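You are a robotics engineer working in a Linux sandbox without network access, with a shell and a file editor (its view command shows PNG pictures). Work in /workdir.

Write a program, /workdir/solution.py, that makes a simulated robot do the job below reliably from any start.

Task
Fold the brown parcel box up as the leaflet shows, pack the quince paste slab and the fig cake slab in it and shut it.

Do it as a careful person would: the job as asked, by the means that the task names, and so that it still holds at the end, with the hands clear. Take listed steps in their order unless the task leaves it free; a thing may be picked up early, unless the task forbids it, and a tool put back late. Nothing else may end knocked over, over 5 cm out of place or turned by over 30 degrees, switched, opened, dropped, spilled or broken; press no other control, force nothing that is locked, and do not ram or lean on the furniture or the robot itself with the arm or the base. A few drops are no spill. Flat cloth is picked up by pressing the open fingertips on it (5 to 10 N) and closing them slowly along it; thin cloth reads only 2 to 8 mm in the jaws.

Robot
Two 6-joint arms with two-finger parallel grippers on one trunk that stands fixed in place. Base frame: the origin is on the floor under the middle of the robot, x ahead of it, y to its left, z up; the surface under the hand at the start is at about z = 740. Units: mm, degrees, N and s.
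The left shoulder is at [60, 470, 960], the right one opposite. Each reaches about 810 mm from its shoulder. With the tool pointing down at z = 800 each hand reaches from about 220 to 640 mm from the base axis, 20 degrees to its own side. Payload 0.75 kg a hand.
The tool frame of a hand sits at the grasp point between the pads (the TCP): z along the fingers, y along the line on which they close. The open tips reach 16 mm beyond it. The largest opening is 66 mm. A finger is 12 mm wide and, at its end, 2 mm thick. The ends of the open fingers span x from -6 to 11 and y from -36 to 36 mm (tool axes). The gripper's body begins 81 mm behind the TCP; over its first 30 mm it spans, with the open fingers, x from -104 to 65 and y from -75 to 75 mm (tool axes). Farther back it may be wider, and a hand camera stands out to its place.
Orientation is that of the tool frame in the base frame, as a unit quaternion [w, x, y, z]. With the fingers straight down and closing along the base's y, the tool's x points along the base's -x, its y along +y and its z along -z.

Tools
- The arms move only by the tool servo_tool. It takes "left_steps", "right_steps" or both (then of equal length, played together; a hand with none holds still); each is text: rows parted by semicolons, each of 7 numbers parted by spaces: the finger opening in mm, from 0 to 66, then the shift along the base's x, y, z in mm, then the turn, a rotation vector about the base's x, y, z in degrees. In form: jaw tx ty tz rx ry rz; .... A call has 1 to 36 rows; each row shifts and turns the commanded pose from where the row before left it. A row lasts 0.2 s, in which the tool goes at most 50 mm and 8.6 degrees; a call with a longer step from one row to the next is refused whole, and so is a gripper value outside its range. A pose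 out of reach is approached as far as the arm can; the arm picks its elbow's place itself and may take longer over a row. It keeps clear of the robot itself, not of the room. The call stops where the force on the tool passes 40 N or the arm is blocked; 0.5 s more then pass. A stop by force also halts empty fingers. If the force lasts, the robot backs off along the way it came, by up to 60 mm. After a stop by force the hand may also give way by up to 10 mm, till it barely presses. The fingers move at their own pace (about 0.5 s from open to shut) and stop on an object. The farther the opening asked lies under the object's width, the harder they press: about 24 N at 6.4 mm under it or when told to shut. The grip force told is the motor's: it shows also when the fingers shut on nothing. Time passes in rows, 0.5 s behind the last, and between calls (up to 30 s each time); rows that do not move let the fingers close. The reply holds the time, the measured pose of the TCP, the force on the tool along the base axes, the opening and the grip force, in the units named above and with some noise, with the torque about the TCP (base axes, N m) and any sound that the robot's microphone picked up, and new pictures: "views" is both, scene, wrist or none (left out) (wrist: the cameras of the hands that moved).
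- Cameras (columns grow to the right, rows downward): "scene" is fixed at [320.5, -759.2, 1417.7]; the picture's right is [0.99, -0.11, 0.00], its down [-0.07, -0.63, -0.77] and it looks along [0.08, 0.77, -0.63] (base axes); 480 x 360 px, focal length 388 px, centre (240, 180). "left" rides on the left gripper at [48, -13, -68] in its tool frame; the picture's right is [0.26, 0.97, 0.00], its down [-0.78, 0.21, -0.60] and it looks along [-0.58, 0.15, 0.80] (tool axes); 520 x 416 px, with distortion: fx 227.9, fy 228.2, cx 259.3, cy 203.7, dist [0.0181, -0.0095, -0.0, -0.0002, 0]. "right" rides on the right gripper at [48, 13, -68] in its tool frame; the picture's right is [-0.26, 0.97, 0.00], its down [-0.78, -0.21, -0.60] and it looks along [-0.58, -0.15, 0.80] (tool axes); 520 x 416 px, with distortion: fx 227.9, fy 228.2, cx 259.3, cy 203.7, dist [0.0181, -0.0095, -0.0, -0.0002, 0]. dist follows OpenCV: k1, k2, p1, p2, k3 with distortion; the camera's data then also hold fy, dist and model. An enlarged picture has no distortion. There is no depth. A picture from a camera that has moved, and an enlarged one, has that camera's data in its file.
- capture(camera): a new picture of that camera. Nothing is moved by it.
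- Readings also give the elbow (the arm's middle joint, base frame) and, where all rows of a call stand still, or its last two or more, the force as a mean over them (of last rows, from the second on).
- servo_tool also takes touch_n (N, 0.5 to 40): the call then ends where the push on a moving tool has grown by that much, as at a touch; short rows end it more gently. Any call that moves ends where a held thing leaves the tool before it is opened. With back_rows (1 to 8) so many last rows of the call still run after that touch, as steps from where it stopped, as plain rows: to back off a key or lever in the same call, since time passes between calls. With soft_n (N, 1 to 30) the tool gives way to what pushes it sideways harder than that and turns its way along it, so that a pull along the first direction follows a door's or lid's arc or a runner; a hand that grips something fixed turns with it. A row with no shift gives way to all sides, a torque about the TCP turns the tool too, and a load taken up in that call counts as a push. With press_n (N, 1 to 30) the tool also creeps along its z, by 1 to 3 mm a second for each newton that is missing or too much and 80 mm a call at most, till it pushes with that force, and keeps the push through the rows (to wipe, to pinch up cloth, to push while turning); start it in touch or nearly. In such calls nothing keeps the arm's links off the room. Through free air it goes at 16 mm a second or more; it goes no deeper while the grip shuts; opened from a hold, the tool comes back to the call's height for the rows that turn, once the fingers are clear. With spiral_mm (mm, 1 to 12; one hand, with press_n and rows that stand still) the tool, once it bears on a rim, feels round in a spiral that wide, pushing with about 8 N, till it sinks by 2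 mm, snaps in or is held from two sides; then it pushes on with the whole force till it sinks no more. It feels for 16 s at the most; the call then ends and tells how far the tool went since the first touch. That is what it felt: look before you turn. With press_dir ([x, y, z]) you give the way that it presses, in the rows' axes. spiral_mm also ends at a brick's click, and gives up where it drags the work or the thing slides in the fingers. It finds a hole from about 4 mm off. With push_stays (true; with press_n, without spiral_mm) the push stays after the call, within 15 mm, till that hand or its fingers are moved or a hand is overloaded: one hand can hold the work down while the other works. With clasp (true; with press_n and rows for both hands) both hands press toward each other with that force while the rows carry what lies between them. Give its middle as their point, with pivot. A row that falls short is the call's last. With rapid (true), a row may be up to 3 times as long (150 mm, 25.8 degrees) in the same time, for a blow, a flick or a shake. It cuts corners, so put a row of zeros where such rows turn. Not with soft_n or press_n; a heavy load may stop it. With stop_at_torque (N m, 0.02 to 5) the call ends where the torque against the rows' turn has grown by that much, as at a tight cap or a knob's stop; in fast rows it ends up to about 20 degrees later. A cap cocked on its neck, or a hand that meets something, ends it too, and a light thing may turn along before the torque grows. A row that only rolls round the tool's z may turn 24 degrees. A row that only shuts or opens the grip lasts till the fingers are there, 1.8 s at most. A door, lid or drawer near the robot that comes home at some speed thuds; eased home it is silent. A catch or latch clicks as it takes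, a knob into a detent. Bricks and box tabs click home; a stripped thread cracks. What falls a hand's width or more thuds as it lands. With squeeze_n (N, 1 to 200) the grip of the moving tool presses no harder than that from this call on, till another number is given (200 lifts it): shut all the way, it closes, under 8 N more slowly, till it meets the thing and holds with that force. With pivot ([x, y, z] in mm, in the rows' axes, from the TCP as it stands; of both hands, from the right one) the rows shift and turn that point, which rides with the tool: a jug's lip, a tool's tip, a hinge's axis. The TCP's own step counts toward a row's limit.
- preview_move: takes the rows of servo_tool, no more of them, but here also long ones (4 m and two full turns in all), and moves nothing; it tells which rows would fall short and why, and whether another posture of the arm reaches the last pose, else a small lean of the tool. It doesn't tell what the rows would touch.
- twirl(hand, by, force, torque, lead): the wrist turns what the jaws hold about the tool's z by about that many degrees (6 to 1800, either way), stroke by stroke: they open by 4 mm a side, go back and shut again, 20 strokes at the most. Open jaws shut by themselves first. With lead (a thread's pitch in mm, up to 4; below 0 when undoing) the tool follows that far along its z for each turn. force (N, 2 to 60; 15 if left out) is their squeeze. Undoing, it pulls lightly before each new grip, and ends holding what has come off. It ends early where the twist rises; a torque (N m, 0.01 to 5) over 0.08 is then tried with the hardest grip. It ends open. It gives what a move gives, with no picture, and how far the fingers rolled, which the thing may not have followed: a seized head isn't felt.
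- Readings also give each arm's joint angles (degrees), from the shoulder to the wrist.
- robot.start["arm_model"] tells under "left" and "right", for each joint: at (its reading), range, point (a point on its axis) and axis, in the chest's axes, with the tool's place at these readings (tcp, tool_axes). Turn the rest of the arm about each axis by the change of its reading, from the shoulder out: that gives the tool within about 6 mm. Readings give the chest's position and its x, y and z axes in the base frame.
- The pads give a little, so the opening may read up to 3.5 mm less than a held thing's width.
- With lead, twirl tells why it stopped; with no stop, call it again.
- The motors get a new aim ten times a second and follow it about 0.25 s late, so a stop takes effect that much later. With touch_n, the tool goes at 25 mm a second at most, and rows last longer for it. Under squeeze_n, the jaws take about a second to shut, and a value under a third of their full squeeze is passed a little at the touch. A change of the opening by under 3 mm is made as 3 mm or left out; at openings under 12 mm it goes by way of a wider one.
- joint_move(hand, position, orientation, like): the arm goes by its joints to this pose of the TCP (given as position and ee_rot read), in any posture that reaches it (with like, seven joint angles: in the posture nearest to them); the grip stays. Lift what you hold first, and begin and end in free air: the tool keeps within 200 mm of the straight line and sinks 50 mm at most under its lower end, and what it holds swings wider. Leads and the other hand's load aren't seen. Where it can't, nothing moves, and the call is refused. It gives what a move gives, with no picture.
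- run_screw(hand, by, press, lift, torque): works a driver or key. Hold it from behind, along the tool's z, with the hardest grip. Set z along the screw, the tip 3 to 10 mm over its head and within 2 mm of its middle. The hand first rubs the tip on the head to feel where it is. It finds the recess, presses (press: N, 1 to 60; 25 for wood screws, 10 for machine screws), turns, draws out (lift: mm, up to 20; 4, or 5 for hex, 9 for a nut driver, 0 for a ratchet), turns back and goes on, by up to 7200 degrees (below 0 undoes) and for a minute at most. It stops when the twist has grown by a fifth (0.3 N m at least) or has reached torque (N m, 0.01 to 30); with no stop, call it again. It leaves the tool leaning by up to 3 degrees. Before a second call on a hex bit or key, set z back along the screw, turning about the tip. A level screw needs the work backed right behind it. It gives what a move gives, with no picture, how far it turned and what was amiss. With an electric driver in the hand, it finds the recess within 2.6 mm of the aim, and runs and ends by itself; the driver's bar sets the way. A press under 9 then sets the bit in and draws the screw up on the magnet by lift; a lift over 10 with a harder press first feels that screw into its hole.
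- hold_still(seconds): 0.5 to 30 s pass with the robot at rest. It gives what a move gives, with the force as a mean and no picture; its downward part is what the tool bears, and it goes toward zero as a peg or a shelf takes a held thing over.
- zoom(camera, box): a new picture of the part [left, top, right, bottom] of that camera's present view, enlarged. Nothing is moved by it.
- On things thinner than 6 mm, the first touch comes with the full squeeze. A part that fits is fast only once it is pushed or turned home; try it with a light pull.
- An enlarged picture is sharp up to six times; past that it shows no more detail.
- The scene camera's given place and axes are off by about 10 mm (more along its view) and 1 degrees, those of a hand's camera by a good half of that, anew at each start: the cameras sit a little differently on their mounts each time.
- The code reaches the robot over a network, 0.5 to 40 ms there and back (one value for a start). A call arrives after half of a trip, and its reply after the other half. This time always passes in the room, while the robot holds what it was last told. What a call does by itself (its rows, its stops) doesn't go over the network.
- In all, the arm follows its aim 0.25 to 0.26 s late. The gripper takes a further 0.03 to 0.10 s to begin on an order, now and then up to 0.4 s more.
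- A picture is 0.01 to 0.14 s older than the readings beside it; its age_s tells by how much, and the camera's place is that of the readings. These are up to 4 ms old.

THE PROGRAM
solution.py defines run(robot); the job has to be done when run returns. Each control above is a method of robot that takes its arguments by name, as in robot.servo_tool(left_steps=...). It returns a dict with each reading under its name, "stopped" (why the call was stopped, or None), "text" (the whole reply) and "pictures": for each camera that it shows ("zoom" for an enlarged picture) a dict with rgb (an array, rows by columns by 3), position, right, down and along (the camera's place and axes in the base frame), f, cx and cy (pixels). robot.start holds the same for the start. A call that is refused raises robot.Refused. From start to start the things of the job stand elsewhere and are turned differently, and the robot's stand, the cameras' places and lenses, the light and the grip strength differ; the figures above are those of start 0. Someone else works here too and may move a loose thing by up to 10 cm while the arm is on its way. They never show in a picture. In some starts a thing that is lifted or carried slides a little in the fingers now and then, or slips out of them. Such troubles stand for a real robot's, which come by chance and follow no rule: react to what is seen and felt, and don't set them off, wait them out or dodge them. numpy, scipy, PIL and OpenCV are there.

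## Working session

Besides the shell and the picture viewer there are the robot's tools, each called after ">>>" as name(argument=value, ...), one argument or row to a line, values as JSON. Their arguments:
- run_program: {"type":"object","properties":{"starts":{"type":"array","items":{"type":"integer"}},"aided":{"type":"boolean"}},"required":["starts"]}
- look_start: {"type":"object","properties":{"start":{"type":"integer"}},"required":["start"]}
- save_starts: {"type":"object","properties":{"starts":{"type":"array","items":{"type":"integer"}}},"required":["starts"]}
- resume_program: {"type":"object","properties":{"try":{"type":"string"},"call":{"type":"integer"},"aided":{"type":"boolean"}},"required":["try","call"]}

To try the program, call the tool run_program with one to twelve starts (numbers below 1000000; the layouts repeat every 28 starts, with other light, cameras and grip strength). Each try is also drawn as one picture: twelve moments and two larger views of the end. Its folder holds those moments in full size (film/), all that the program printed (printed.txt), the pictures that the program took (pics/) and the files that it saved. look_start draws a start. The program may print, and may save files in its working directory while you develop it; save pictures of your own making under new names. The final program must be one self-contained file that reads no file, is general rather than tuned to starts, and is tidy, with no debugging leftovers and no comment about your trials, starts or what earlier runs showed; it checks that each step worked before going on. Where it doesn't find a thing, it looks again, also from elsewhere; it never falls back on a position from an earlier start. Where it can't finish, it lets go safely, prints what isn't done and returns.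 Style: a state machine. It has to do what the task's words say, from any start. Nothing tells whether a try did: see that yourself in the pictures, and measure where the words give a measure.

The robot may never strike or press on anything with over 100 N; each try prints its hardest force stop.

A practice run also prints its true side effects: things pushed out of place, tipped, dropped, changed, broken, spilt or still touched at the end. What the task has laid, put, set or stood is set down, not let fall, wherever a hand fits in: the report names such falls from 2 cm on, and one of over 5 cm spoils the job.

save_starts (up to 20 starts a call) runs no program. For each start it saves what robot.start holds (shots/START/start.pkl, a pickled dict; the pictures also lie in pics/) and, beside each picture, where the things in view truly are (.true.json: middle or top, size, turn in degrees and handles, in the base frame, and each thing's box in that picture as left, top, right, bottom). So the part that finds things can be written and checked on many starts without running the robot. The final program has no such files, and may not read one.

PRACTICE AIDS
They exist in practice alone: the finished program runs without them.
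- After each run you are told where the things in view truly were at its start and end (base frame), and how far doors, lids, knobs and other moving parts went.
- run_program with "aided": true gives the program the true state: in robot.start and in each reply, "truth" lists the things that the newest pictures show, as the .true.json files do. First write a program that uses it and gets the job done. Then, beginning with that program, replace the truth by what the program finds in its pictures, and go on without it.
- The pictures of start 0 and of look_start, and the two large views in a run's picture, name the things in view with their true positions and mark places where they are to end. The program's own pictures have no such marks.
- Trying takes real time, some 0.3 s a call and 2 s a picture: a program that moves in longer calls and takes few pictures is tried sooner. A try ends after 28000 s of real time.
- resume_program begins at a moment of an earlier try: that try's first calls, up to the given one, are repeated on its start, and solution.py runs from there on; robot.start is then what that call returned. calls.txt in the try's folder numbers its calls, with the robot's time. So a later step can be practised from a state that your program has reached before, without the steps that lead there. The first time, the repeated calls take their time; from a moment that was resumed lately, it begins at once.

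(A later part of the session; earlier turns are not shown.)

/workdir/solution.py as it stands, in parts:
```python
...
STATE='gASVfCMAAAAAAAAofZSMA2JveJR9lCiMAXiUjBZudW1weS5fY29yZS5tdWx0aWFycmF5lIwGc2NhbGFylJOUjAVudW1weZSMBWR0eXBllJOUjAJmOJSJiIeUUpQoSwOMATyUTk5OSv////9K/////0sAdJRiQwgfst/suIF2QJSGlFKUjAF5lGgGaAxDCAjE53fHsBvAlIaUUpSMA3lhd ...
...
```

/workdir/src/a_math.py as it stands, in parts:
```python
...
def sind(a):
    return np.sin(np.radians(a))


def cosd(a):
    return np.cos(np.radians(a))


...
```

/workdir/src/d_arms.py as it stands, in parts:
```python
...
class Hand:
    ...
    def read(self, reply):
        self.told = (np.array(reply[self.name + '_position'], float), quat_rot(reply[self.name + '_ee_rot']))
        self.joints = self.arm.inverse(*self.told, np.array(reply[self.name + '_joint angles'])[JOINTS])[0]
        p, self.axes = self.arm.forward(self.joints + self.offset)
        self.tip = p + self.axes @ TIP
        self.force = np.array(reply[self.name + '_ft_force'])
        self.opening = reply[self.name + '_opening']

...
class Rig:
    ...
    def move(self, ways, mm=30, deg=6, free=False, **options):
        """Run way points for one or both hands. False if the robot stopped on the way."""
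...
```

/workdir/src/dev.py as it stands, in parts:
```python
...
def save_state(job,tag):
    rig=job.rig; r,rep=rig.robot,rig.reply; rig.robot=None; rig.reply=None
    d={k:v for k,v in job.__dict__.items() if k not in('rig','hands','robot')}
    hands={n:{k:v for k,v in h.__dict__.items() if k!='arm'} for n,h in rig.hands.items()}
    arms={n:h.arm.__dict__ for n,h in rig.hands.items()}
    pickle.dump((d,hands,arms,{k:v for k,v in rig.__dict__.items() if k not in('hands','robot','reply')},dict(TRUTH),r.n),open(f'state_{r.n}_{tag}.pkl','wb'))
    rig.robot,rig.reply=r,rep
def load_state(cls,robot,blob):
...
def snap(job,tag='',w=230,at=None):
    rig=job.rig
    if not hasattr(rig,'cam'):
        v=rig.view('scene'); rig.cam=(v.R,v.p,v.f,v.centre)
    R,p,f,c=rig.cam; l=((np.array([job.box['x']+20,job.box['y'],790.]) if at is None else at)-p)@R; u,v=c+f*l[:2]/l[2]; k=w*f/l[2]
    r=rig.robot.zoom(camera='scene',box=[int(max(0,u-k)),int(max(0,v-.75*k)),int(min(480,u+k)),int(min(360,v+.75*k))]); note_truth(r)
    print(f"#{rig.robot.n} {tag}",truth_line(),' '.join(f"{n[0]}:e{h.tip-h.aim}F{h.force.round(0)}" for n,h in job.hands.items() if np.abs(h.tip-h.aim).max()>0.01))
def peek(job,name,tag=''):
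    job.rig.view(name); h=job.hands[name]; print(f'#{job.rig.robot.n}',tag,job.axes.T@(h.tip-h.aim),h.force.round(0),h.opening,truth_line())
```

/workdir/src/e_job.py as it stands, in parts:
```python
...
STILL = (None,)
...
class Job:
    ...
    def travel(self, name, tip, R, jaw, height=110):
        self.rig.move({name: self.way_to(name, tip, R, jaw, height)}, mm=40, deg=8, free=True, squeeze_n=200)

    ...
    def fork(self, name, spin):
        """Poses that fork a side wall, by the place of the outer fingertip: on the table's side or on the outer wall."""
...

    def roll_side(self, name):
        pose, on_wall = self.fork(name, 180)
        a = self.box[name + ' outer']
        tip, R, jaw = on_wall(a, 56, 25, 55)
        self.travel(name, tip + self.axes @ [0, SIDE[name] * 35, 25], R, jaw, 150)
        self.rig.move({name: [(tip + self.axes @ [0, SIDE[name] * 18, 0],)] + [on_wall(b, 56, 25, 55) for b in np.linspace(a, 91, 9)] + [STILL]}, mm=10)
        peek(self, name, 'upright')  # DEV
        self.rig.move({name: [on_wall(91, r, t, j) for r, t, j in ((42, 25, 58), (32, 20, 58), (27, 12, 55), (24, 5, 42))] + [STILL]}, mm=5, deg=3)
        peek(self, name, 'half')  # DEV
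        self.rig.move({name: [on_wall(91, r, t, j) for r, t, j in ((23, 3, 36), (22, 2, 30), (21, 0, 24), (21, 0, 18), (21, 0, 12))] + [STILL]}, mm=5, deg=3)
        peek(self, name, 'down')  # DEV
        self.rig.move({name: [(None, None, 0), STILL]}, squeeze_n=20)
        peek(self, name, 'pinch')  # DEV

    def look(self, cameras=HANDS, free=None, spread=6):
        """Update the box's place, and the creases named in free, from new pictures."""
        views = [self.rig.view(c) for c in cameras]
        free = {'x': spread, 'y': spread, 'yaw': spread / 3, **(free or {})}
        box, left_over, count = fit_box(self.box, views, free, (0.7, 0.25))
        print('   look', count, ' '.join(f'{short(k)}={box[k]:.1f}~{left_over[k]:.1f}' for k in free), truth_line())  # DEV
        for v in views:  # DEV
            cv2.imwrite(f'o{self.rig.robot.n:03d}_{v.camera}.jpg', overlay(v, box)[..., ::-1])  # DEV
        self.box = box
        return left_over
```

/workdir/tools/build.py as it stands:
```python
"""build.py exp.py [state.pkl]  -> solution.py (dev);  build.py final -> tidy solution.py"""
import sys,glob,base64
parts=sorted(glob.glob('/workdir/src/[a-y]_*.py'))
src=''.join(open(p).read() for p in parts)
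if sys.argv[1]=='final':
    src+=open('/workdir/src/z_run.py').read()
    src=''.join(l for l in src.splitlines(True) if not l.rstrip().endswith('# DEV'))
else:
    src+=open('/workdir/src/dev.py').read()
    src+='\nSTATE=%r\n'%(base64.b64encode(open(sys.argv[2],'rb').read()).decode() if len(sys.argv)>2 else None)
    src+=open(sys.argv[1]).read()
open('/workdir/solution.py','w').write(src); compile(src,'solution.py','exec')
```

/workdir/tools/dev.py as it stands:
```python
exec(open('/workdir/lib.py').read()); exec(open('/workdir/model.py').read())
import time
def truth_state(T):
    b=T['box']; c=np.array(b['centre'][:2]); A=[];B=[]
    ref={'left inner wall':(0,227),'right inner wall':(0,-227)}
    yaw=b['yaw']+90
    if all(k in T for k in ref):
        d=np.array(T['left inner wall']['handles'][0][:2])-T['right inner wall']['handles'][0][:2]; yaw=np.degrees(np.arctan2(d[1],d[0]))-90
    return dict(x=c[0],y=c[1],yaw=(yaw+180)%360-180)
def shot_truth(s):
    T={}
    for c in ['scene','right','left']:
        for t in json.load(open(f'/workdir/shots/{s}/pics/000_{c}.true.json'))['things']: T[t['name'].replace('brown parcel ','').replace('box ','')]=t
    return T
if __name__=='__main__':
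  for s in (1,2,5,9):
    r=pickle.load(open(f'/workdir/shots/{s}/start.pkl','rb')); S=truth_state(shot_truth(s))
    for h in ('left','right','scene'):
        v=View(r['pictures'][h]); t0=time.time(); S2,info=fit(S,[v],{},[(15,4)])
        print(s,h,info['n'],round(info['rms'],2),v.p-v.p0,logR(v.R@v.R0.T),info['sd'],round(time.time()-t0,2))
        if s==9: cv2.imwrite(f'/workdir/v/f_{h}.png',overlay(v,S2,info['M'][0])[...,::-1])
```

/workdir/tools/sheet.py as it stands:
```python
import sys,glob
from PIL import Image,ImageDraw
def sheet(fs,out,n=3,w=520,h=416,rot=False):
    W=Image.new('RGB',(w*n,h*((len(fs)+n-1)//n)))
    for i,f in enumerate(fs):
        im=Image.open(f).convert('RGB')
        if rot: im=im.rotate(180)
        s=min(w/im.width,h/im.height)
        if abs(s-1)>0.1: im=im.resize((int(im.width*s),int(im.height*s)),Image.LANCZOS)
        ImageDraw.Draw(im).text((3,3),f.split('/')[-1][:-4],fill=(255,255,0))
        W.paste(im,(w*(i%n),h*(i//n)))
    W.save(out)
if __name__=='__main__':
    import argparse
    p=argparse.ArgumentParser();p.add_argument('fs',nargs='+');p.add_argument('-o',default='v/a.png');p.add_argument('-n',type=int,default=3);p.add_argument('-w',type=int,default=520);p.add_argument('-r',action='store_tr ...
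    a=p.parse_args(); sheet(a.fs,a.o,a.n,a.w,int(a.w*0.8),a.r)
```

View /workdir/v/a.png

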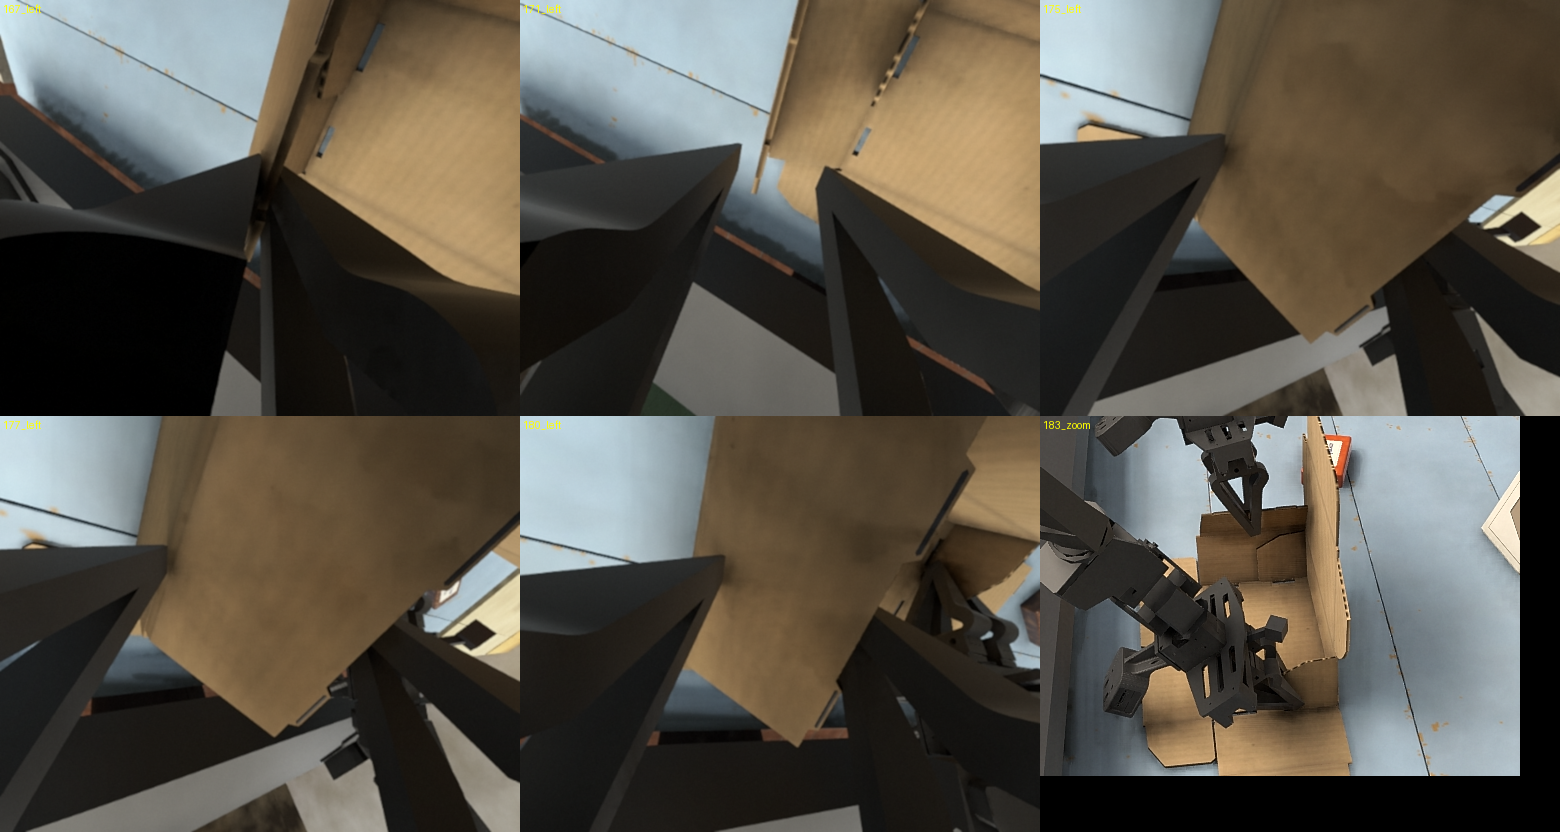

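```bash
cd /workdir && cat src/b_box.py && cat src/d_arms.py
```

```text
# ---------------------------------------------------------------- the box
# Box axes: origin under the middle of the floor panel, u toward the lid, v to the left, z up.
# A box state is a dict of x, y, yaw and the angle of each crease (0 is flat).

def mirrored(points):
    return list(points) + [(u, -v) for u, v in points[::-1]]


def cut_blank():
    """Panel name -> (parent, point on its crease, crease axis, outline on the flat blank)."""
    panels = {
        'base': (None, None, None, mirrored([(-56.5, 98.2), (56.5, 98.2)])),
        'front': ('base', (-56.5, 0), (0, 1),
                  mirrored([(-111, 3), (-114, 8), (-121.4, 10.8), (-121.4, 95), (-56.5, 95)])),
        'back': ('base', (56.5, 0), (0, -1), mirrored([(56.5, 95), (121.6, 95)])),
        'lid': ('back', (121.6, 0), (0, -1), mirrored([(121.6, 87.6), (231.6, 87.6)])),
        'flap': ('lid', (231.4, 0), (0, -1),
                 mirrored([(231.6, 82.5), (272.4, 82.4), (282.1, 79.7), (288.3, 72.1), (290.4, 61.7)])),
    }
    ear = [(59.6, 95), (59.8, 143.5), (63.3, 146.9), (103.8, 146.8), (117.6, 122.3), (119.3, 95)]
    outer = [(-57, 98.2), (-58.3, 102), (-58.3, 163.3), (58.3, 163.3), (58.3, 102), (57, 98.2)]
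    top = [(-54, 163.3), (-53.7, 170.1), (53.7, 170.1), (54, 163.3)]
    half = [(-53.7, 170.1), (-50.9, 231.8), (-40.4, 231.8), (-39, 234.6), (-20.8, 234.6), (-19.4, 231.8)]
    inner = half + [(-u, v) for u, v in half[::-1]]
    wing = [(124.4, 87.6), (126.1, 98.2), (131.1, 109.1), (140.6, 120.6), (153.8, 131.8), (170.9, 142.6),
            (205.4, 142.8), (224.9, 87.6)]
    for side, s in SIDE.items():
        for name, parent, crease, points in (
                ('outer', 'base', 98.2, outer), ('top', side + ' outer', 163.3, top),
                ('inner', side + ' top', 170.1, inner), ('front ear', 'front', 95, [(-u, v) for u, v in ear[::-1]]),
                ('back ear', 'back', 95, ear), ('wing', 'lid', 87.2, wing)):
            panels[f'{side} {name}'] = (parent, (0, s * crease), (s, 0), [(u, s * v) for u, v in points[::s]])
    return panels


PANELS = cut_blank()
NAMES = list(PANELS)
CARD = 3.0


def placed(box):
    """Panel name -> (R, t), which carries a point of the flat blank to its place in the room."""
    out = {}
    for name, (parent, at, axis, _) in PANELS.items():
        if parent is None:
            out[name] = (rotv([0, 0, box['yaw']]), np.array([box['x'], box['y'], TABLE]))
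        else:
            R, t = out[parent]
            Q = rotv(np.array([*axis, 0.0]) * box.get(name, 0))
            pivot = np.array([*at, CARD / 2])
            out[name] = (R @ Q, t + R @ (pivot - Q @ pivot))
    return out


def edge_samples(step=5.0):
    rows = []
    for i, name in enumerate(NAMES):
        points = np.array(PANELS[name][3], float)
        for a, b in zip(points, np.roll(points, -1, 0)):
            n = int(round(np.linalg.norm(b - a) / step))
            rows += [(i, *(a + (b - a) * (j + 0.5) / n), *unit(b - a)) for j in range(n)]
    rows = np.array(rows)
    return rows[:, 0].astype(int), rows[:, 1:3], rows[:, 3:5]


EDGE_PANEL, EDGE_AT, EDGE_DIR = edge_samples()


def to_room(places, panel, points):
    R = np.array([places[n][0] for n in NAMES])[panel]
    t = np.array([places[n][1] for n in NAMES])[panel]
    return np.einsum('nij,nj->ni', R, points) + t


def outline(places, name, z):
    points = np.array(PANELS[name][3], float)
    R, t = places[name]
    return np.c_[points, np.full(len(points), z)] @ R.T + t


# ---------------------------------------------------------------- moving

JOINTS = [0, 1, 3, 4, 5, 6]
DEAD_BAND = np.array([0.22, 0.9, 0.45, 0.12, 0.2, 0.15])


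class Arm:
    """Kinematics of one arm from the robot's own model."""

    def __init__(self, model, chest):
        self.at = np.array(model['at'])[JOINTS]
        self.range = np.array(model['range'])[JOINTS]
        self.points = np.array(model['point'])[JOINTS] + chest
        self.axes = np.array([unit(model['axis'][i]) for i in JOINTS])
        self.tcp = np.array(model['tcp']) + chest
        self.tool = nearest_rotation(np.array(model['tool_axes']).T)

    def forward(self, q, jacobian=False):
        R, t, axes, points = np.eye(3), np.zeros(3), [], []
        for axis, point, turn in zip(self.axes, self.points, q - self.at):
            axes.append(R @ axis)
            points.append(R @ point + t)
            Q = rotv(axis * turn)
            R, t = R @ Q, R @ (point - Q @ point) + t
        p, R = R @ self.tcp + t, R @ self.tool
        if not jacobian:
            return p, R
        return p, R, np.hstack([np.radians(np.cross(axes, p - np.array(points))), axes]).T

    def inverse(self, p, R, q):
        weight = np.array([1, 1, 1, 3, 3, 3.0])
        for _ in range(60):
            now, axes, J = self.forward(q, True)
            error = np.r_[p - now, log_rot(R @ axes.T)] * weight
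            if np.linalg.norm(error) < 0.02:
                break
            J = J * weight[:, None]
            step = np.linalg.solve(J.T @ J + 0.01 * np.eye(6), J.T @ error)
            q = np.clip(q + step * min(1, 15 / np.abs(step).max()), self.range[:, 0], self.range[:, 1])
        return q, np.linalg.norm(error)


class Hand:
    """One hand. Poses are those of the point midway between the fingertips, corrected by the calibration:
    tip and axes are where it is, aim and R where it was last sent."""

    def __init__(self, name, start):
        self.name = name
        self.arm = Arm(start['arm_model'][name], np.array(start['chest position'], float))
        self.offset, self.mount = np.zeros(6), np.zeros(6)
        self.lag = np.zeros(6)
        self.jaw = min(66, round(start[name + '_opening']))
        self.read(start)
        self.sync()

    def read(self, reply):
        self.told = (np.array(reply[self.name + '_position'], float), quat_rot(reply[self.name + '_ee_rot']))
        self.joints = self.arm.inverse(*self.told, np.array(reply[self.name + '_joint angles'])[JOINTS])[0]
        p, self.axes = self.arm.forward(self.joints + self.offset)
        self.tip = p + self.axes @ TIP
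        self.force = np.array(reply[self.name + '_ft_force'])
        self.opening = reply[self.name + '_opening']

    def sync(self):
        """Take the place where the hand has come to rest as its aim."""
        self.q, self.aim, self.R = self.joints, self.tip, self.axes
        self.command = self.arm.forward(self.q + self.lag)

    def ease(self, direction, part):
        """Let go of the push on what the hand touches, and take up part of the dead band toward a direction."""
        self.q, self.aim, self.R = self.joints, self.tip, self.axes
        turn = np.linalg.solve(self.arm.forward(self.q, True)[2], np.r_[direction, 0, 0, 0])
        self.lag = part * DEAD_BAND * np.clip(turn / 0.05, -1, 1)

    def path(self, way, mm, deg):
        """Cut way points (tip, axes, jaw; None keeps the last) into steps of at most mm and deg."""
        p, R, jaw = self.aim, self.R, self.jaw
        steps = []
        for point in way:
            q, Q, opening = (*point, None, None)[:3]
            q = p if q is None else np.asarray(q, float)
            Q = R if Q is None else Q
            jaw = jaw if opening is None else opening
            turn = log_rot(Q @ R.T)
            n = int(max(1, np.ceil(np.linalg.norm(q - p) / mm), np.ceil(np.linalg.norm(turn) / deg)))
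            steps += [(p + (q - p) * i / n, rotv(turn * i / n) @ R, jaw) for i in range(1, n + 1)]
            p, R = q, Q
        return steps

    def rows(self, steps):
        """Servo rows for the steps. Each joint is led by its dead band in the way that it last turned."""
        rows = []
        for tip, R, jaw in steps:
            q, miss = self.arm.inverse(tip - R @ TIP, R, self.q + self.offset)
            q = q - self.offset
            watch(self, q, miss, tip)  # DEV
            self.lag = np.clip(self.lag + (q - self.q) * DEAD_BAND / 0.08, -DEAD_BAND, DEAD_BAND)
            p, Q = self.arm.forward(q + self.lag)
            shift, turn = p - self.command[0], log_rot(Q @ self.command[1].T)
            part = 1 / max(1, np.linalg.norm(shift) / 49, np.linalg.norm(turn) / 8.5)
            rows.append(' '.join(f'{value:.3f}' for value in (jaw, *(part * shift), *(part * turn))))
            self.command = (self.command[0] + part * shift, rotv(part * turn) @ self.command[1])
            self.q, self.aim, self.R, self.jaw = q, tip, R, jaw
        return ';'.join(rows)

    def posture(self, tip, R, flipped):
        """Joint angles for a pose, with the wrist bent the usual way or the other."""
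        best = (np.inf, None)
        for roll in (-130, -45, 45, 130):
            for twist in (-120, 0, 120):
                seed = np.array([35, 30, 110, roll, -50 if flipped else 50, twist], float)
                q, miss = self.arm.inverse(tip - R @ TIP, R, seed)
                best = min(best, (miss + 100 * ((q[4] < 0) != flipped), q), key=lambda pair: pair[0])
                if best[0] < 0.1:
                    return best[1]
        return best[1]

    def camera_pose(self, view, offset, mount):
        p, R = self.arm.forward(view.joints + offset)
        return R @ rotv(mount[3:]) @ view.in_tool[0], p + R @ (view.in_tool[1] + mount[:3])


class Rig:
    """Both hands and the cameras."""

    def __init__(self, robot):
        self.robot = robot
        self.reply = robot.start
        self.hands = {name: Hand(name, robot.start) for name in HANDS}
        self.scene_shift = np.zeros(6)

    def take(self, reply):
        self.reply = reply
        for hand in self.hands.values():
            hand.read(reply)

    def move(self, ways, mm=30, deg=6, free=False, **options):
        """Run way points for one or both hands. False if the robot stopped on the way."""
        paths = {name: self.hands[name].path(way, mm, deg) for name, way in ways.items()}
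        count = max(len(path) for path in paths.values())
        for path in paths.values():
            path += [path[-1]] * (count - len(path))
        for i in range(0, count, 36):
            rows = {name + '_steps': self.hands[name].rows(path[i:i + 36]) for name, path in paths.items()}
            self.take(self.robot.servo_tool(**rows, **options))
            remark(self)  # DEV
            if self.reply['stopped']:
                for hand in self.hands.values():
                    hand.lag = np.zeros(6)
                    hand.sync()
                return False
        if free:
            for name in paths:
                self.hands[name].sync()
        return True

    def swing(self, name, tip, R, flipped):
        """Go to a pose through free air by the joints, with the wrist bent the usual way or the other."""
        hand = self.hands[name]
        q = hand.posture(tip, R, flipped) - hand.offset
        p, Q = hand.arm.forward(q)
        x, y, z, w = Rotation.from_matrix(Q).as_quat()
        self.take(self.robot.joint_move(hand=name, position=p.tolist(), orientation=[w, x, y, z],
                                        like=np.insert(q, 2, 0).tolist()))
        remark(self)  # DEV
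        hand.lag = np.zeros(6)
        hand.sync()

    def view(self, camera, picture=None):
        """A view from that camera, placed by the calibration."""
        if picture is None:
            reply = self.robot.capture(camera=camera)
            note_truth(reply)  # DEV
            picture = reply['pictures'][camera]
        view = View(picture, camera)
        if camera in HANDS:
            hand = self.hands[camera]
            p, R = hand.told
            view.joints, view.in_tool = hand.joints, (R.T @ view.R, R.T @ (view.p - p))
            view.R, view.p = hand.camera_pose(view, hand.offset, hand.mount)
        else:
            view.R, view.p = rotv(self.scene_shift[3:]) @ view.R, view.p + self.scene_shift[:3]
        return view

    def calibrate(self, box, views):
        """Find joint offsets, camera mounts and the blank's place from views already matched to the blank.

        Returns the blank's place and the worst view's median misfit in pixels."""
        arm_sigma = [1, 0.5, 0.5, 2, 2, 2] + [6] * 3 + [0.5] * 3
        sigma = np.array([50, 50, 20] + arm_sigma * 2 + [12] * 3 + [1] * 3)

        def state(x):
            return {'x': box['x'] + x[0], 'y': box['y'] + x[1], 'yaw': box['yaw'] + x[2]}

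        def misfits(x):
            places, out = placed(state(x)), []
            for v in views:
                if v.camera in HANDS:
                    own = x[3 + 12 * HANDS.index(v.camera):]
                    pose = self.hands[v.camera].camera_pose(v, own[:6], own[6:12])
                else:
                    pose = rotv(x[30:33]) @ v.told[0], v.told[1] + x[27:30]
                out.append(v.misfit(places, v.matches, pose))
            return out

        x = np.zeros(len(sigma))
        for width in (8, 2, 0.8):
            x, _ = robust_step(lambda x: np.concatenate(misfits(x)), x, sigma, width)
        for i, hand in enumerate(self.hands.values()):
            hand.offset, hand.mount = x[3 + 12 * i:][:6], x[9 + 12 * i:][:6]
            hand.read(self.reply)
            hand.sync()
        self.scene_shift = x[27:33]
        return state(x), max(np.median(np.abs(m)) for m in misfits(x))
```

```bash
cd /workdir && python3 - <<'EOF'
import re
s=open('src/e_job.py').read()
a=s.index("    def roll_side(self, name):"); b=s.index("    def look(self")
s=s[:a]+'''    def roll_side(self, name):
        """With one finger on the inner wall and one behind the outer, stand the side up and pinch it shut."""
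        rig, start = self.rig, self.box[name + ' outer']
        pose, on_wall = self.fork(name, 180)

        def at_fold(a, gap=0, height=0, tilt=29):
            deep = np.interp(a, [start, 91], [6, 12])
            return pose(98.2 + 72 * cosd(a) + 1.5 + gap - deep * sind(tilt), 1.5 + 72 * sind(a) + height - deep * cosd(tilt), tilt, 44)

        self.travel(name, *at_fold(start, 48, 32), 150)
        rig.move({name: [at_fold(start, 22, 6), at_fold(start, 8, 0), STILL]}, mm=10)
        peek(self, name, 'entered')  # DEV
        rig.move({name: [at_fold(a, np.interp(a, [start, start + 15], [5, 0])) for a in np.linspace(start, 80, 8)] + [on_wall(89, 58, 27, 44), STILL]}, mm=10)
        peek(self, name, 'upright')  # DEV
        rig.move({name: [on_wall(90, r, t, j) for r, t, j in ((45, 20, 44), (36, 12, 40), (30, 5, 34))] + [STILL]}, mm=5, deg=3)
        peek(self, name, 'half')  # DEV
        rig.move({name: [on_wall(90, r, t, j) for r, t, j in ((28, 2, 28), (27, 0, 22), (27, 0, 16))] + [STILL]}, mm=5, deg=3, squeeze_n=10)
        peek(self, name, 'down')  # DEV
        rig.move({name: [(*on_wall(90, 27, 0, 8)[:2], 0), STILL]}, squeeze_n=15)
        peek(self, name, 'pinch')  # DEV
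        rig.move({name: [(*on_wall(90, 19, 0, 8)[:2], 0), STILL]}, mm=3)
        peek(self, name, 'pushed')  # DEV

'''+s[b:]
open('src/e_job.py','w').write(s)
EOF
cat > exp.py <<'EOF'
def run(robot):
    job=load_state(Job,robot,STATE); rig=job.rig
    job.box.update(x=358,y=-6,yaw=0.3); job.box['left outer']=36
    job.roll_side('left'); snap(job,'rolled'); save_state(job,'rolled')
    rig.move({'left':[(None,None,24),STILL,STILL]}); peek(job,'left','open')
EOF
python3 tools/build.py exp.py runs/042_start0/state_138_lifted.pkl && python3 tools/dry.py | grep -v '^ \.' | head
```

```text
(no output)
```

>>> resume_program(
  try="042_start0",
  call=138,
  aided=true,
)

```text
start 0: the program ran to its end; ended at 245 s after 16 calls; force stops 0; side effects: sweet box right back ear is still touched; sweet box left inner is still touched; picture: runs/043_start0/film.png
truly, at the start (base frame, mm): brown parcel box middle [331.0, 38.0, 741.0], turned -89.0 degrees; quince paste slab middle [463.0, 295.0, 750.0], turned -106.0 degrees; brown parcel box inside top [335.0, 38.0, 743.0], turned -89.0 degrees; fig cake slab middle [377.0, -335.0, 750.0], turned -114.0 degrees; brown parcel box left back ear middle [416.0, 160.0, 741.0], turned to 0.0 degrees (shut 90.0, open 0.0); brown parcel box right wall top middle [334.0, -129.0, 741.0], turned to 0.0 degrees (shut 90.0, open 0.0); brown parcel box right inner wall middle [335.0, -164.0, 741.0], turned to 0.0 degrees (shut 90.0, open 0.0); brown parcel box left wall top middle [327.0, 205.0, 741.0], turned to 0.0 degrees (shut 90.0, open 0.0); brown parcel box left inner wall middle [326.0, 240.0, 741.0], turned to 0.0 degrees (shut 90.0, open 0.0); brown parcel box right outer wall middle [334.0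, -93.0, 741.0], turned to -0.0 degrees (shut 90.0, open 0.0); brown parcel box left outer wall middle [328.0, 169.0, 741.0], turned to -0.0 degrees (shut 90.0, open 0.0); brown parcel box right front ear middle [246.0, -84.0, 741.0], turned to -0.0 degrees (shut 90.0, open 0.0); brown parcel box left lid wing middle [505.0, 153.0, 741.0], turned to 0.0 degrees (shut 90.0, open 0.0); brown parcel box right back ear middle [421.0, -80.0, 741.0], turned to 0.0 degrees (shut 90.0, open 0.0); brown parcel box left front ear middle [241.0, 156.0, 741.0], turned to -0.0 degrees (shut 90.0, open 0.0); brown parcel box back wall middle [420.0, 40.0, 741.0], turned to -0.0 degrees (shut 90.0, open 0.0)
truly, at the end (base frame, mm): brown parcel box middle [358.0, -5.0, 741.0], turned -90.0 degrees; quince paste slab middle [463.0, 295.0, 750.0], turned -106.0 degrees; brown parcel box inside top [362.0, -5.0, 743.0], turned -90.0 degrees; fig cake slab middle [377.0, -335.0, 750.0], turned -114.0 degrees; brown parcel box left outer wall middle [357.0, 93.0, 774.0], turned to 90.5 degrees (shut 90.0, open 0.0); brown parcel box left inner wall middle [357.0, 84.0, 780.0], turned to 126.9 degrees (shut 90.0, open 0.0); brown parcel box right back ear middle [389.0, -100.0, 772.0], turned to 88.4 degrees (shut 90.0, open 0.0); brown parcel box left wall top middle [357.0, 91.0, 809.0], turned to 44.1 degrees (shut 90.0, open 0.0); brown parcel box right outer wall middle [358.0, -136.0, 742.0], turned to 0.7 degrees (shut 90.0, open 0.0); brown parcel box left back ear middle [388.0, 90.0, 772.0], turned to 90.2 degrees (shut 90.0, open 0.0); brown parcel box right wall top middle [358.0, -171.0, 742.0], turned to 0.0 degrees (shut 90.0, open 0.0); brown parcel box left front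 ear middle [269.0, 115.0, 742.0], turned to 0.2 degrees (shut 90.0, open 0.0); brown parcel box right front ear middle [270.0, -125.0, 743.0], turned to 1.4 degrees (shut 90.0, open 0.0); brown parcel box right inner wall middle [358.0, -207.0, 743.0], turned to 0.0 degrees (shut 90.0, open 0.0); brown parcel box back wall middle [413.0, -4.0, 774.0], turned to 91.4 degrees (shut 90.0, open 0.0); brown parcel box right lid wing middle [413.0, -115.0, 862.0], turned to 0.0 degrees (shut 90.0, open 0.0)
truly, parts that move: brown parcel box left back ear turns from 90 (shut) to 0 (open) degrees: 0 at the start, 0 to 90.4 on the way, 90.2 at the end; brown parcel box right wall top turns from 90 (shut) to 0 (open) degrees: 0 at the start, 0 to 0 on the way, 0 at the end; brown parcel box right inner wall turns from 90 (shut) to 0 (open) degrees: 0 at the start, 0 to 0 on the way, 0 at the end; brown parcel box left wall top turns from 90 (shut) to 0 (open) degrees: 0 at the start, 0 to 47.5 on the way, 44.1 at the end; brown parcel box left inner wall turns from 90 (shut) to 0 (open) degrees: 0 at the start, 0 to 135.4 on the way, 126.9 at the end; brown parcel box right outer wall turns from 90 (shut) to 0 (open) degrees: -0 at the start, -0 to 0.8 on the way, 0.7 at the end; brown parcel box left outer wall turns from 90 (shut) to 0 (open) degrees: -0 at the start, -0 to 90.6 on the way, 90.5 at the end; brown parcel box right front ear turns from 90 (shut) to 0 (open) degrees: -0 at the start, -0 to 1.4 on the way, 1.4 at the end
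#141 entered [-0.6  0.5  0.3] [-4.  4.  3.] 44.0 T[358,-6,741 y0 t0] back=92 lbe=89 li=108 lo=39 lt=12 rbe=89
#143 upright [ 2.7  3.7 -1.8] [-6. 12.  4.] 44.7 T[358,-6,741 y0 t0] back=92 lbe=89 li=86 lo=85 lt=6 lw=-3 rbe=89
#145 half [ 1.   0.8 -0. ] [-3.  4.  2.] 35.0 T[358,-6,741 y0 t0] back=92 lbe=90 li=129 lo=90 lt=16 lw=-2 rbe=89
#147 down [ 1.4 -3.   0.8] [  5. -10.  -2.] 20.6 T[358,-6,741 y0 t0] back=92 lbe=90 li=135 lo=90 lt=26 lw=-2 rbe=88
#149 pinch [ 0.9 -4.4 -0. ] [  6. -14.  -3.] 16.5 T[358,-5,741 y0 t0] back=92 lbe=90 li=132 lo=91 lt=34 lw=-3 rbe=88
#151 pushed [ 1.1 -1.9  6.1] [-3.  1. 12.] 11.3 T[358,-5,741 y0 t0] back=91 lbe=90 li=128 lo=90 lt=47 rbe=88
#152 rolled T[358,-5,741 y0 t0] back=91 lbe=90 li=127 lo=90 lt=48 rbe=88 l:e[ 1.1 -1.9  6.1]F[-3.  1. 12.] r:e[-0.6 -0.4  0.2]F[ 2.  1. 13.]
#154 open [1.3 1.2 0.6] [ 1. -3.  4.] 24.5 T[358,-5,741 y0 t0] back=91 lbe=90 li=127 lo=90 lt=44 rbe=88
```

```bash
cd /workdir && P=runs/043_start0/pics; ls $P; python3 tools/sheet.py $(ls $P/*_left.png | tail -7 | sed -n '2p;3p;5p;6p;7p') $P/*zoom.png -n 3 | true; tail -20 runs/043_start0/calls.txt | cut -c1-200
```

```text
173_zoom.json
173_zoom.png
176_left.json
176_left.png
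178_left.json
178_left.png
181_left.json
181_left.png
183_left.json
183_left.png
185_left.json
185_left.png
187_left.json
187_left.png
188_zoom.json
188_zoom.png
190_left.json
190_left.png
135 226.2 s capture
136 227.9 s servo_tool
137 227.9 s capture
138 228.0 s zoom
139 230.8 s servo_tool
140 232.7 s servo_tool
141 232.8 s capture
142 235.3 s servo_tool
143 235.4 s capture
144 239.0 s servo_tool
145 239.1 s capture
146 241.0 s servo_tool
147 241.0 s capture
148 242.1 s servo_tool
149 242.1 s capture
150 243.5 s servo_tool
151 243.5 s capture
152 243.5 s zoom
153 244.9 s servo_tool
154 244.9 s capture
```

View /workdir/v/a.png

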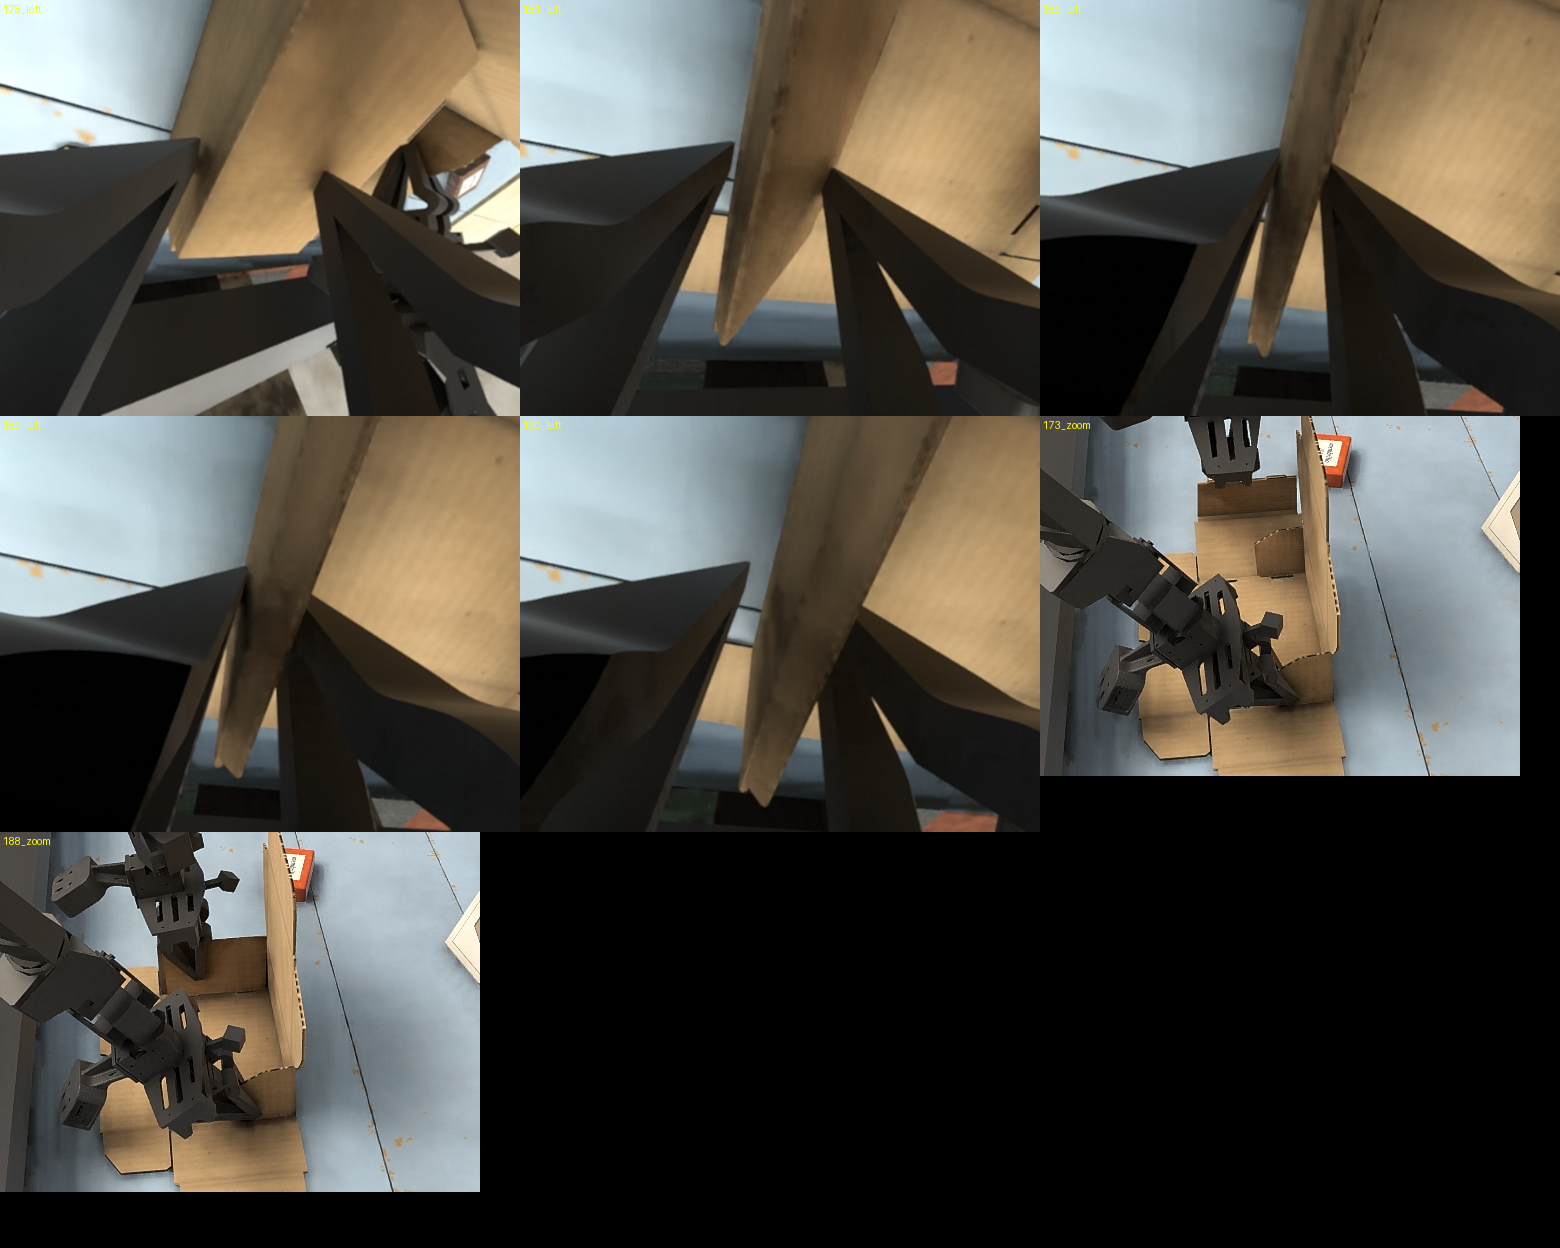

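```bash
cd /workdir && cat > exp.py <<'EOF'
def run(robot):
    job=load_state(Job,robot,STATE); rig=job.rig; name='left'
    pose,on_wall=job.fork(name,180)
    rig.move({name:[(*on_wall(90,19,0,8)[:2],0),STILL,STILL]},squeeze_n=200); peek(job,name,'full'); print(rig.reply['left_gripper_force'])
    rig.move({name:[(*on_wall(90,13,0,8)[:2],0),STILL]},mm=3); peek(job,name,'13')
    rig.move({name:[(*on_wall(90,7,0,8)[:2],0),STILL]},mm=3); peek(job,name,'7')
    rig.move({name:[(*on_wall(90,19,0,8)[:2],14),STILL,STILL]}); peek(job,name,'open14')
    rig.move({name:[(None,None,30),STILL,STILL]}); peek(job,name,'open'); snap(job); save_state(job,'open')
EOF
python3 tools/build.py exp.py runs/043_start0/state_152_rolled.pkl && python3 tools/dry.py | grep -v '^ \.' | head
```

```text
(no output)
```

>>> resume_program(
  try="043_start0",
  call=152,
  aided=true,
)

```text
start 0: the program ran to its end; ended at 250 s after 11 calls; force stops 0; side effects: sweet box right back ear is still touched; sweet box left inner is still touched; picture: runs/044_start0/film.png
truly, at the start (base frame, mm): brown parcel box middle [331.0, 38.0, 741.0], turned -89.0 degrees; quince paste slab middle [463.0, 295.0, 750.0], turned -106.0 degrees; brown parcel box inside top [335.0, 38.0, 743.0], turned -89.0 degrees; fig cake slab middle [377.0, -335.0, 750.0], turned -114.0 degrees; brown parcel box left back ear middle [416.0, 160.0, 741.0], turned to 0.0 degrees (shut 90.0, open 0.0); brown parcel box right wall top middle [334.0, -129.0, 741.0], turned to 0.0 degrees (shut 90.0, open 0.0); brown parcel box right inner wall middle [335.0, -164.0, 741.0], turned to 0.0 degrees (shut 90.0, open 0.0); brown parcel box left wall top middle [327.0, 205.0, 741.0], turned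 to 0.0 degrees (shut 90.0, open 0.0); brown parcel box left inner wall middle [326.0, 240.0, 741.0], turned to 0.0 degrees (shut 90.0, open 0.0); brown parcel box right outer wall middle [334.0, -93.0, 741.0], turned to -0.0 degrees (shut 90.0, open 0.0); brown parcel box left outer wall middle [328.0, 169.0, 741.0], turned to -0.0 degrees (shut 90.0, open 0.0); brown parcel box right front ear middle [246.0, -84.0, 741.0], turned to -0.0 degrees (shut 90.0, open 0.0); brown parcel box left lid wing middle [505.0, 153.0, 741.0], turned to 0.0 degrees (shut 90.0, open 0.0); brown parcel box right back ear middle [421.0, -80.0, 741.0], turned to 0.0 degrees (shut 90.0, open 0.0); brown parcel box left front ear middle [241.0, 156.0, 741.0], turned to -0.0 degrees (shut 90.0, open 0.0); brown parcel box back wall middle [420.0, 40.0, 741.0], turned to -0.0 degrees (shut 90.0, open 0.0)
truly, at the end (base frame, mm): brown parcel box middle [357.0, -4.0, 741.0], turned -90.0 degrees; quince paste slab middle [463.0, 295.0, 750.0], turned -106.0 degrees; brown parcel box inside top [361.0, -4.0, 743.0], turned -90.0 degrees; fig cake slab middle [377.0, -335.0, 750.0], turned -114.0 degrees; brown parcel box left outer wall middle [356.0, 94.0, 774.0], turned to 90.1 degrees (shut 90.0, open 0.0); brown parcel box right back ear middle [389.0, -100.0, 772.0], turned to 88.8 degrees (shut 90.0, open 0.0); brown parcel box left inner wall middle [357.0, 84.0, 779.0], turned to 121.0 degrees (shut 90.0, open 0.0); brown parcel box right outer wall middle [358.0, -135.0, 742.0], turned to 0.7 degrees (shut 90.0, open 0.0); brown parcel box left wall top middle [356.0, 91.0, 809.0], turned to 50.2 degrees (shut 90.0, open 0.0); brown parcel box left back ear middle [387.0, 91.0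, 772.0], turned to 89.7 degrees (shut 90.0, open 0.0); brown parcel box right wall top middle [359.0, -171.0, 742.0], turned to 0.0 degrees (shut 90.0, open 0.0); brown parcel box left front ear middle [269.0, 115.0, 742.0], turned to 0.2 degrees (shut 90.0, open 0.0); brown parcel box right front ear middle [271.0, -125.0, 743.0], turned to 1.4 degrees (shut 90.0, open 0.0); brown parcel box back wall middle [413.0, -4.0, 774.0], turned to 91.4 degrees (shut 90.0, open 0.0); brown parcel box right inner wall middle [359.0, -206.0, 743.0], turned to 0.0 degrees (shut 90.0, open 0.0); brown parcel box right lid wing middle [413.0, -115.0, 862.0], turned to 0.0 degrees (shut 90.0, open 0.0)
truly, parts that move: brown parcel box left back ear turns from 90 (shut) to 0 (open) degrees: 0 at the start, 0 to 90.4 on the way, 89.7 at the end; brown parcel box right wall top turns from 90 (shut) to 0 (open) degrees: 0 at the start, 0 to 0 on the way, 0 at the end; brown parcel box right inner wall turns from 90 (shut) to 0 (open) degrees: 0 at the start, 0 to 0 on the way, 0 at the end; brown parcel box left wall top turns from 90 (shut) to 0 (open) degrees: 0 at the start, 0 to 58.2 on the way, 50.2 at the end; brown parcel box left inner wall turns from 90 (shut) to 0 (open) degrees: 0 at the start, 0 to 135.4 on the way, 121 at the end; brown parcel box right outer wall turns from 90 (shut) to 0 (open) degrees: -0 at the start, -0 to 0.8 on the way, 0.7 at the end; brown parcel box left outer wall turns from 90 (shut) to 0 (open) degrees: -0 at the start, -0 to 90.6 on the way, 90.1 at the end; brown parcel box right front ear turns from 90 (shut) to 0 (open) degrees: -0 at the start, -0 to 1.4 on the way, 1.4 at the end
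#154 full [ 1.  -0.2  5.1] [-4.  2. 12.] 8.1 T[358,-5,741 y0 t0] back=91 lbe=90 li=124 lo=90 lt=55 rbe=88
24.5
#156 13 [ 1.1 -0.2 10.8] [-7.  3. 23.] 8.1 T[358,-5,741 y0 t0] back=91 lbe=90 li=122 lo=90 lt=57 rbe=88
#158 7 [ 1.5 -0.6 16.4] [-8.  9. 32.] 8.1 T[358,-5,741 y0 t0] back=91 lbe=90 li=121 lo=90 lt=58 rbe=88
#160 open14 [-0.3  2.4 -4. ] [ 0. -3. -5.] 15.0 T[357,-4,742 y0 t0] back=91 lbe=90 li=123 lo=90 lt=55 rbe=89
#162 open [-0.5  2.9 -4. ] [ 1. -2. -3.] 30.1 T[357,-4,741 y0 t0] back=91 lbe=90 li=121 lo=90 lt=50 rbe=89
#163  T[357,-4,741 y0 t0] back=91 lbe=90 li=121 lo=90 lt=50 rbe=89 l:e[-0.5  2.9 -4. ]F[ 1. -2. -3.] r:e[-0.7  0.5  0.2]F[ 0.  2. 15.]
```

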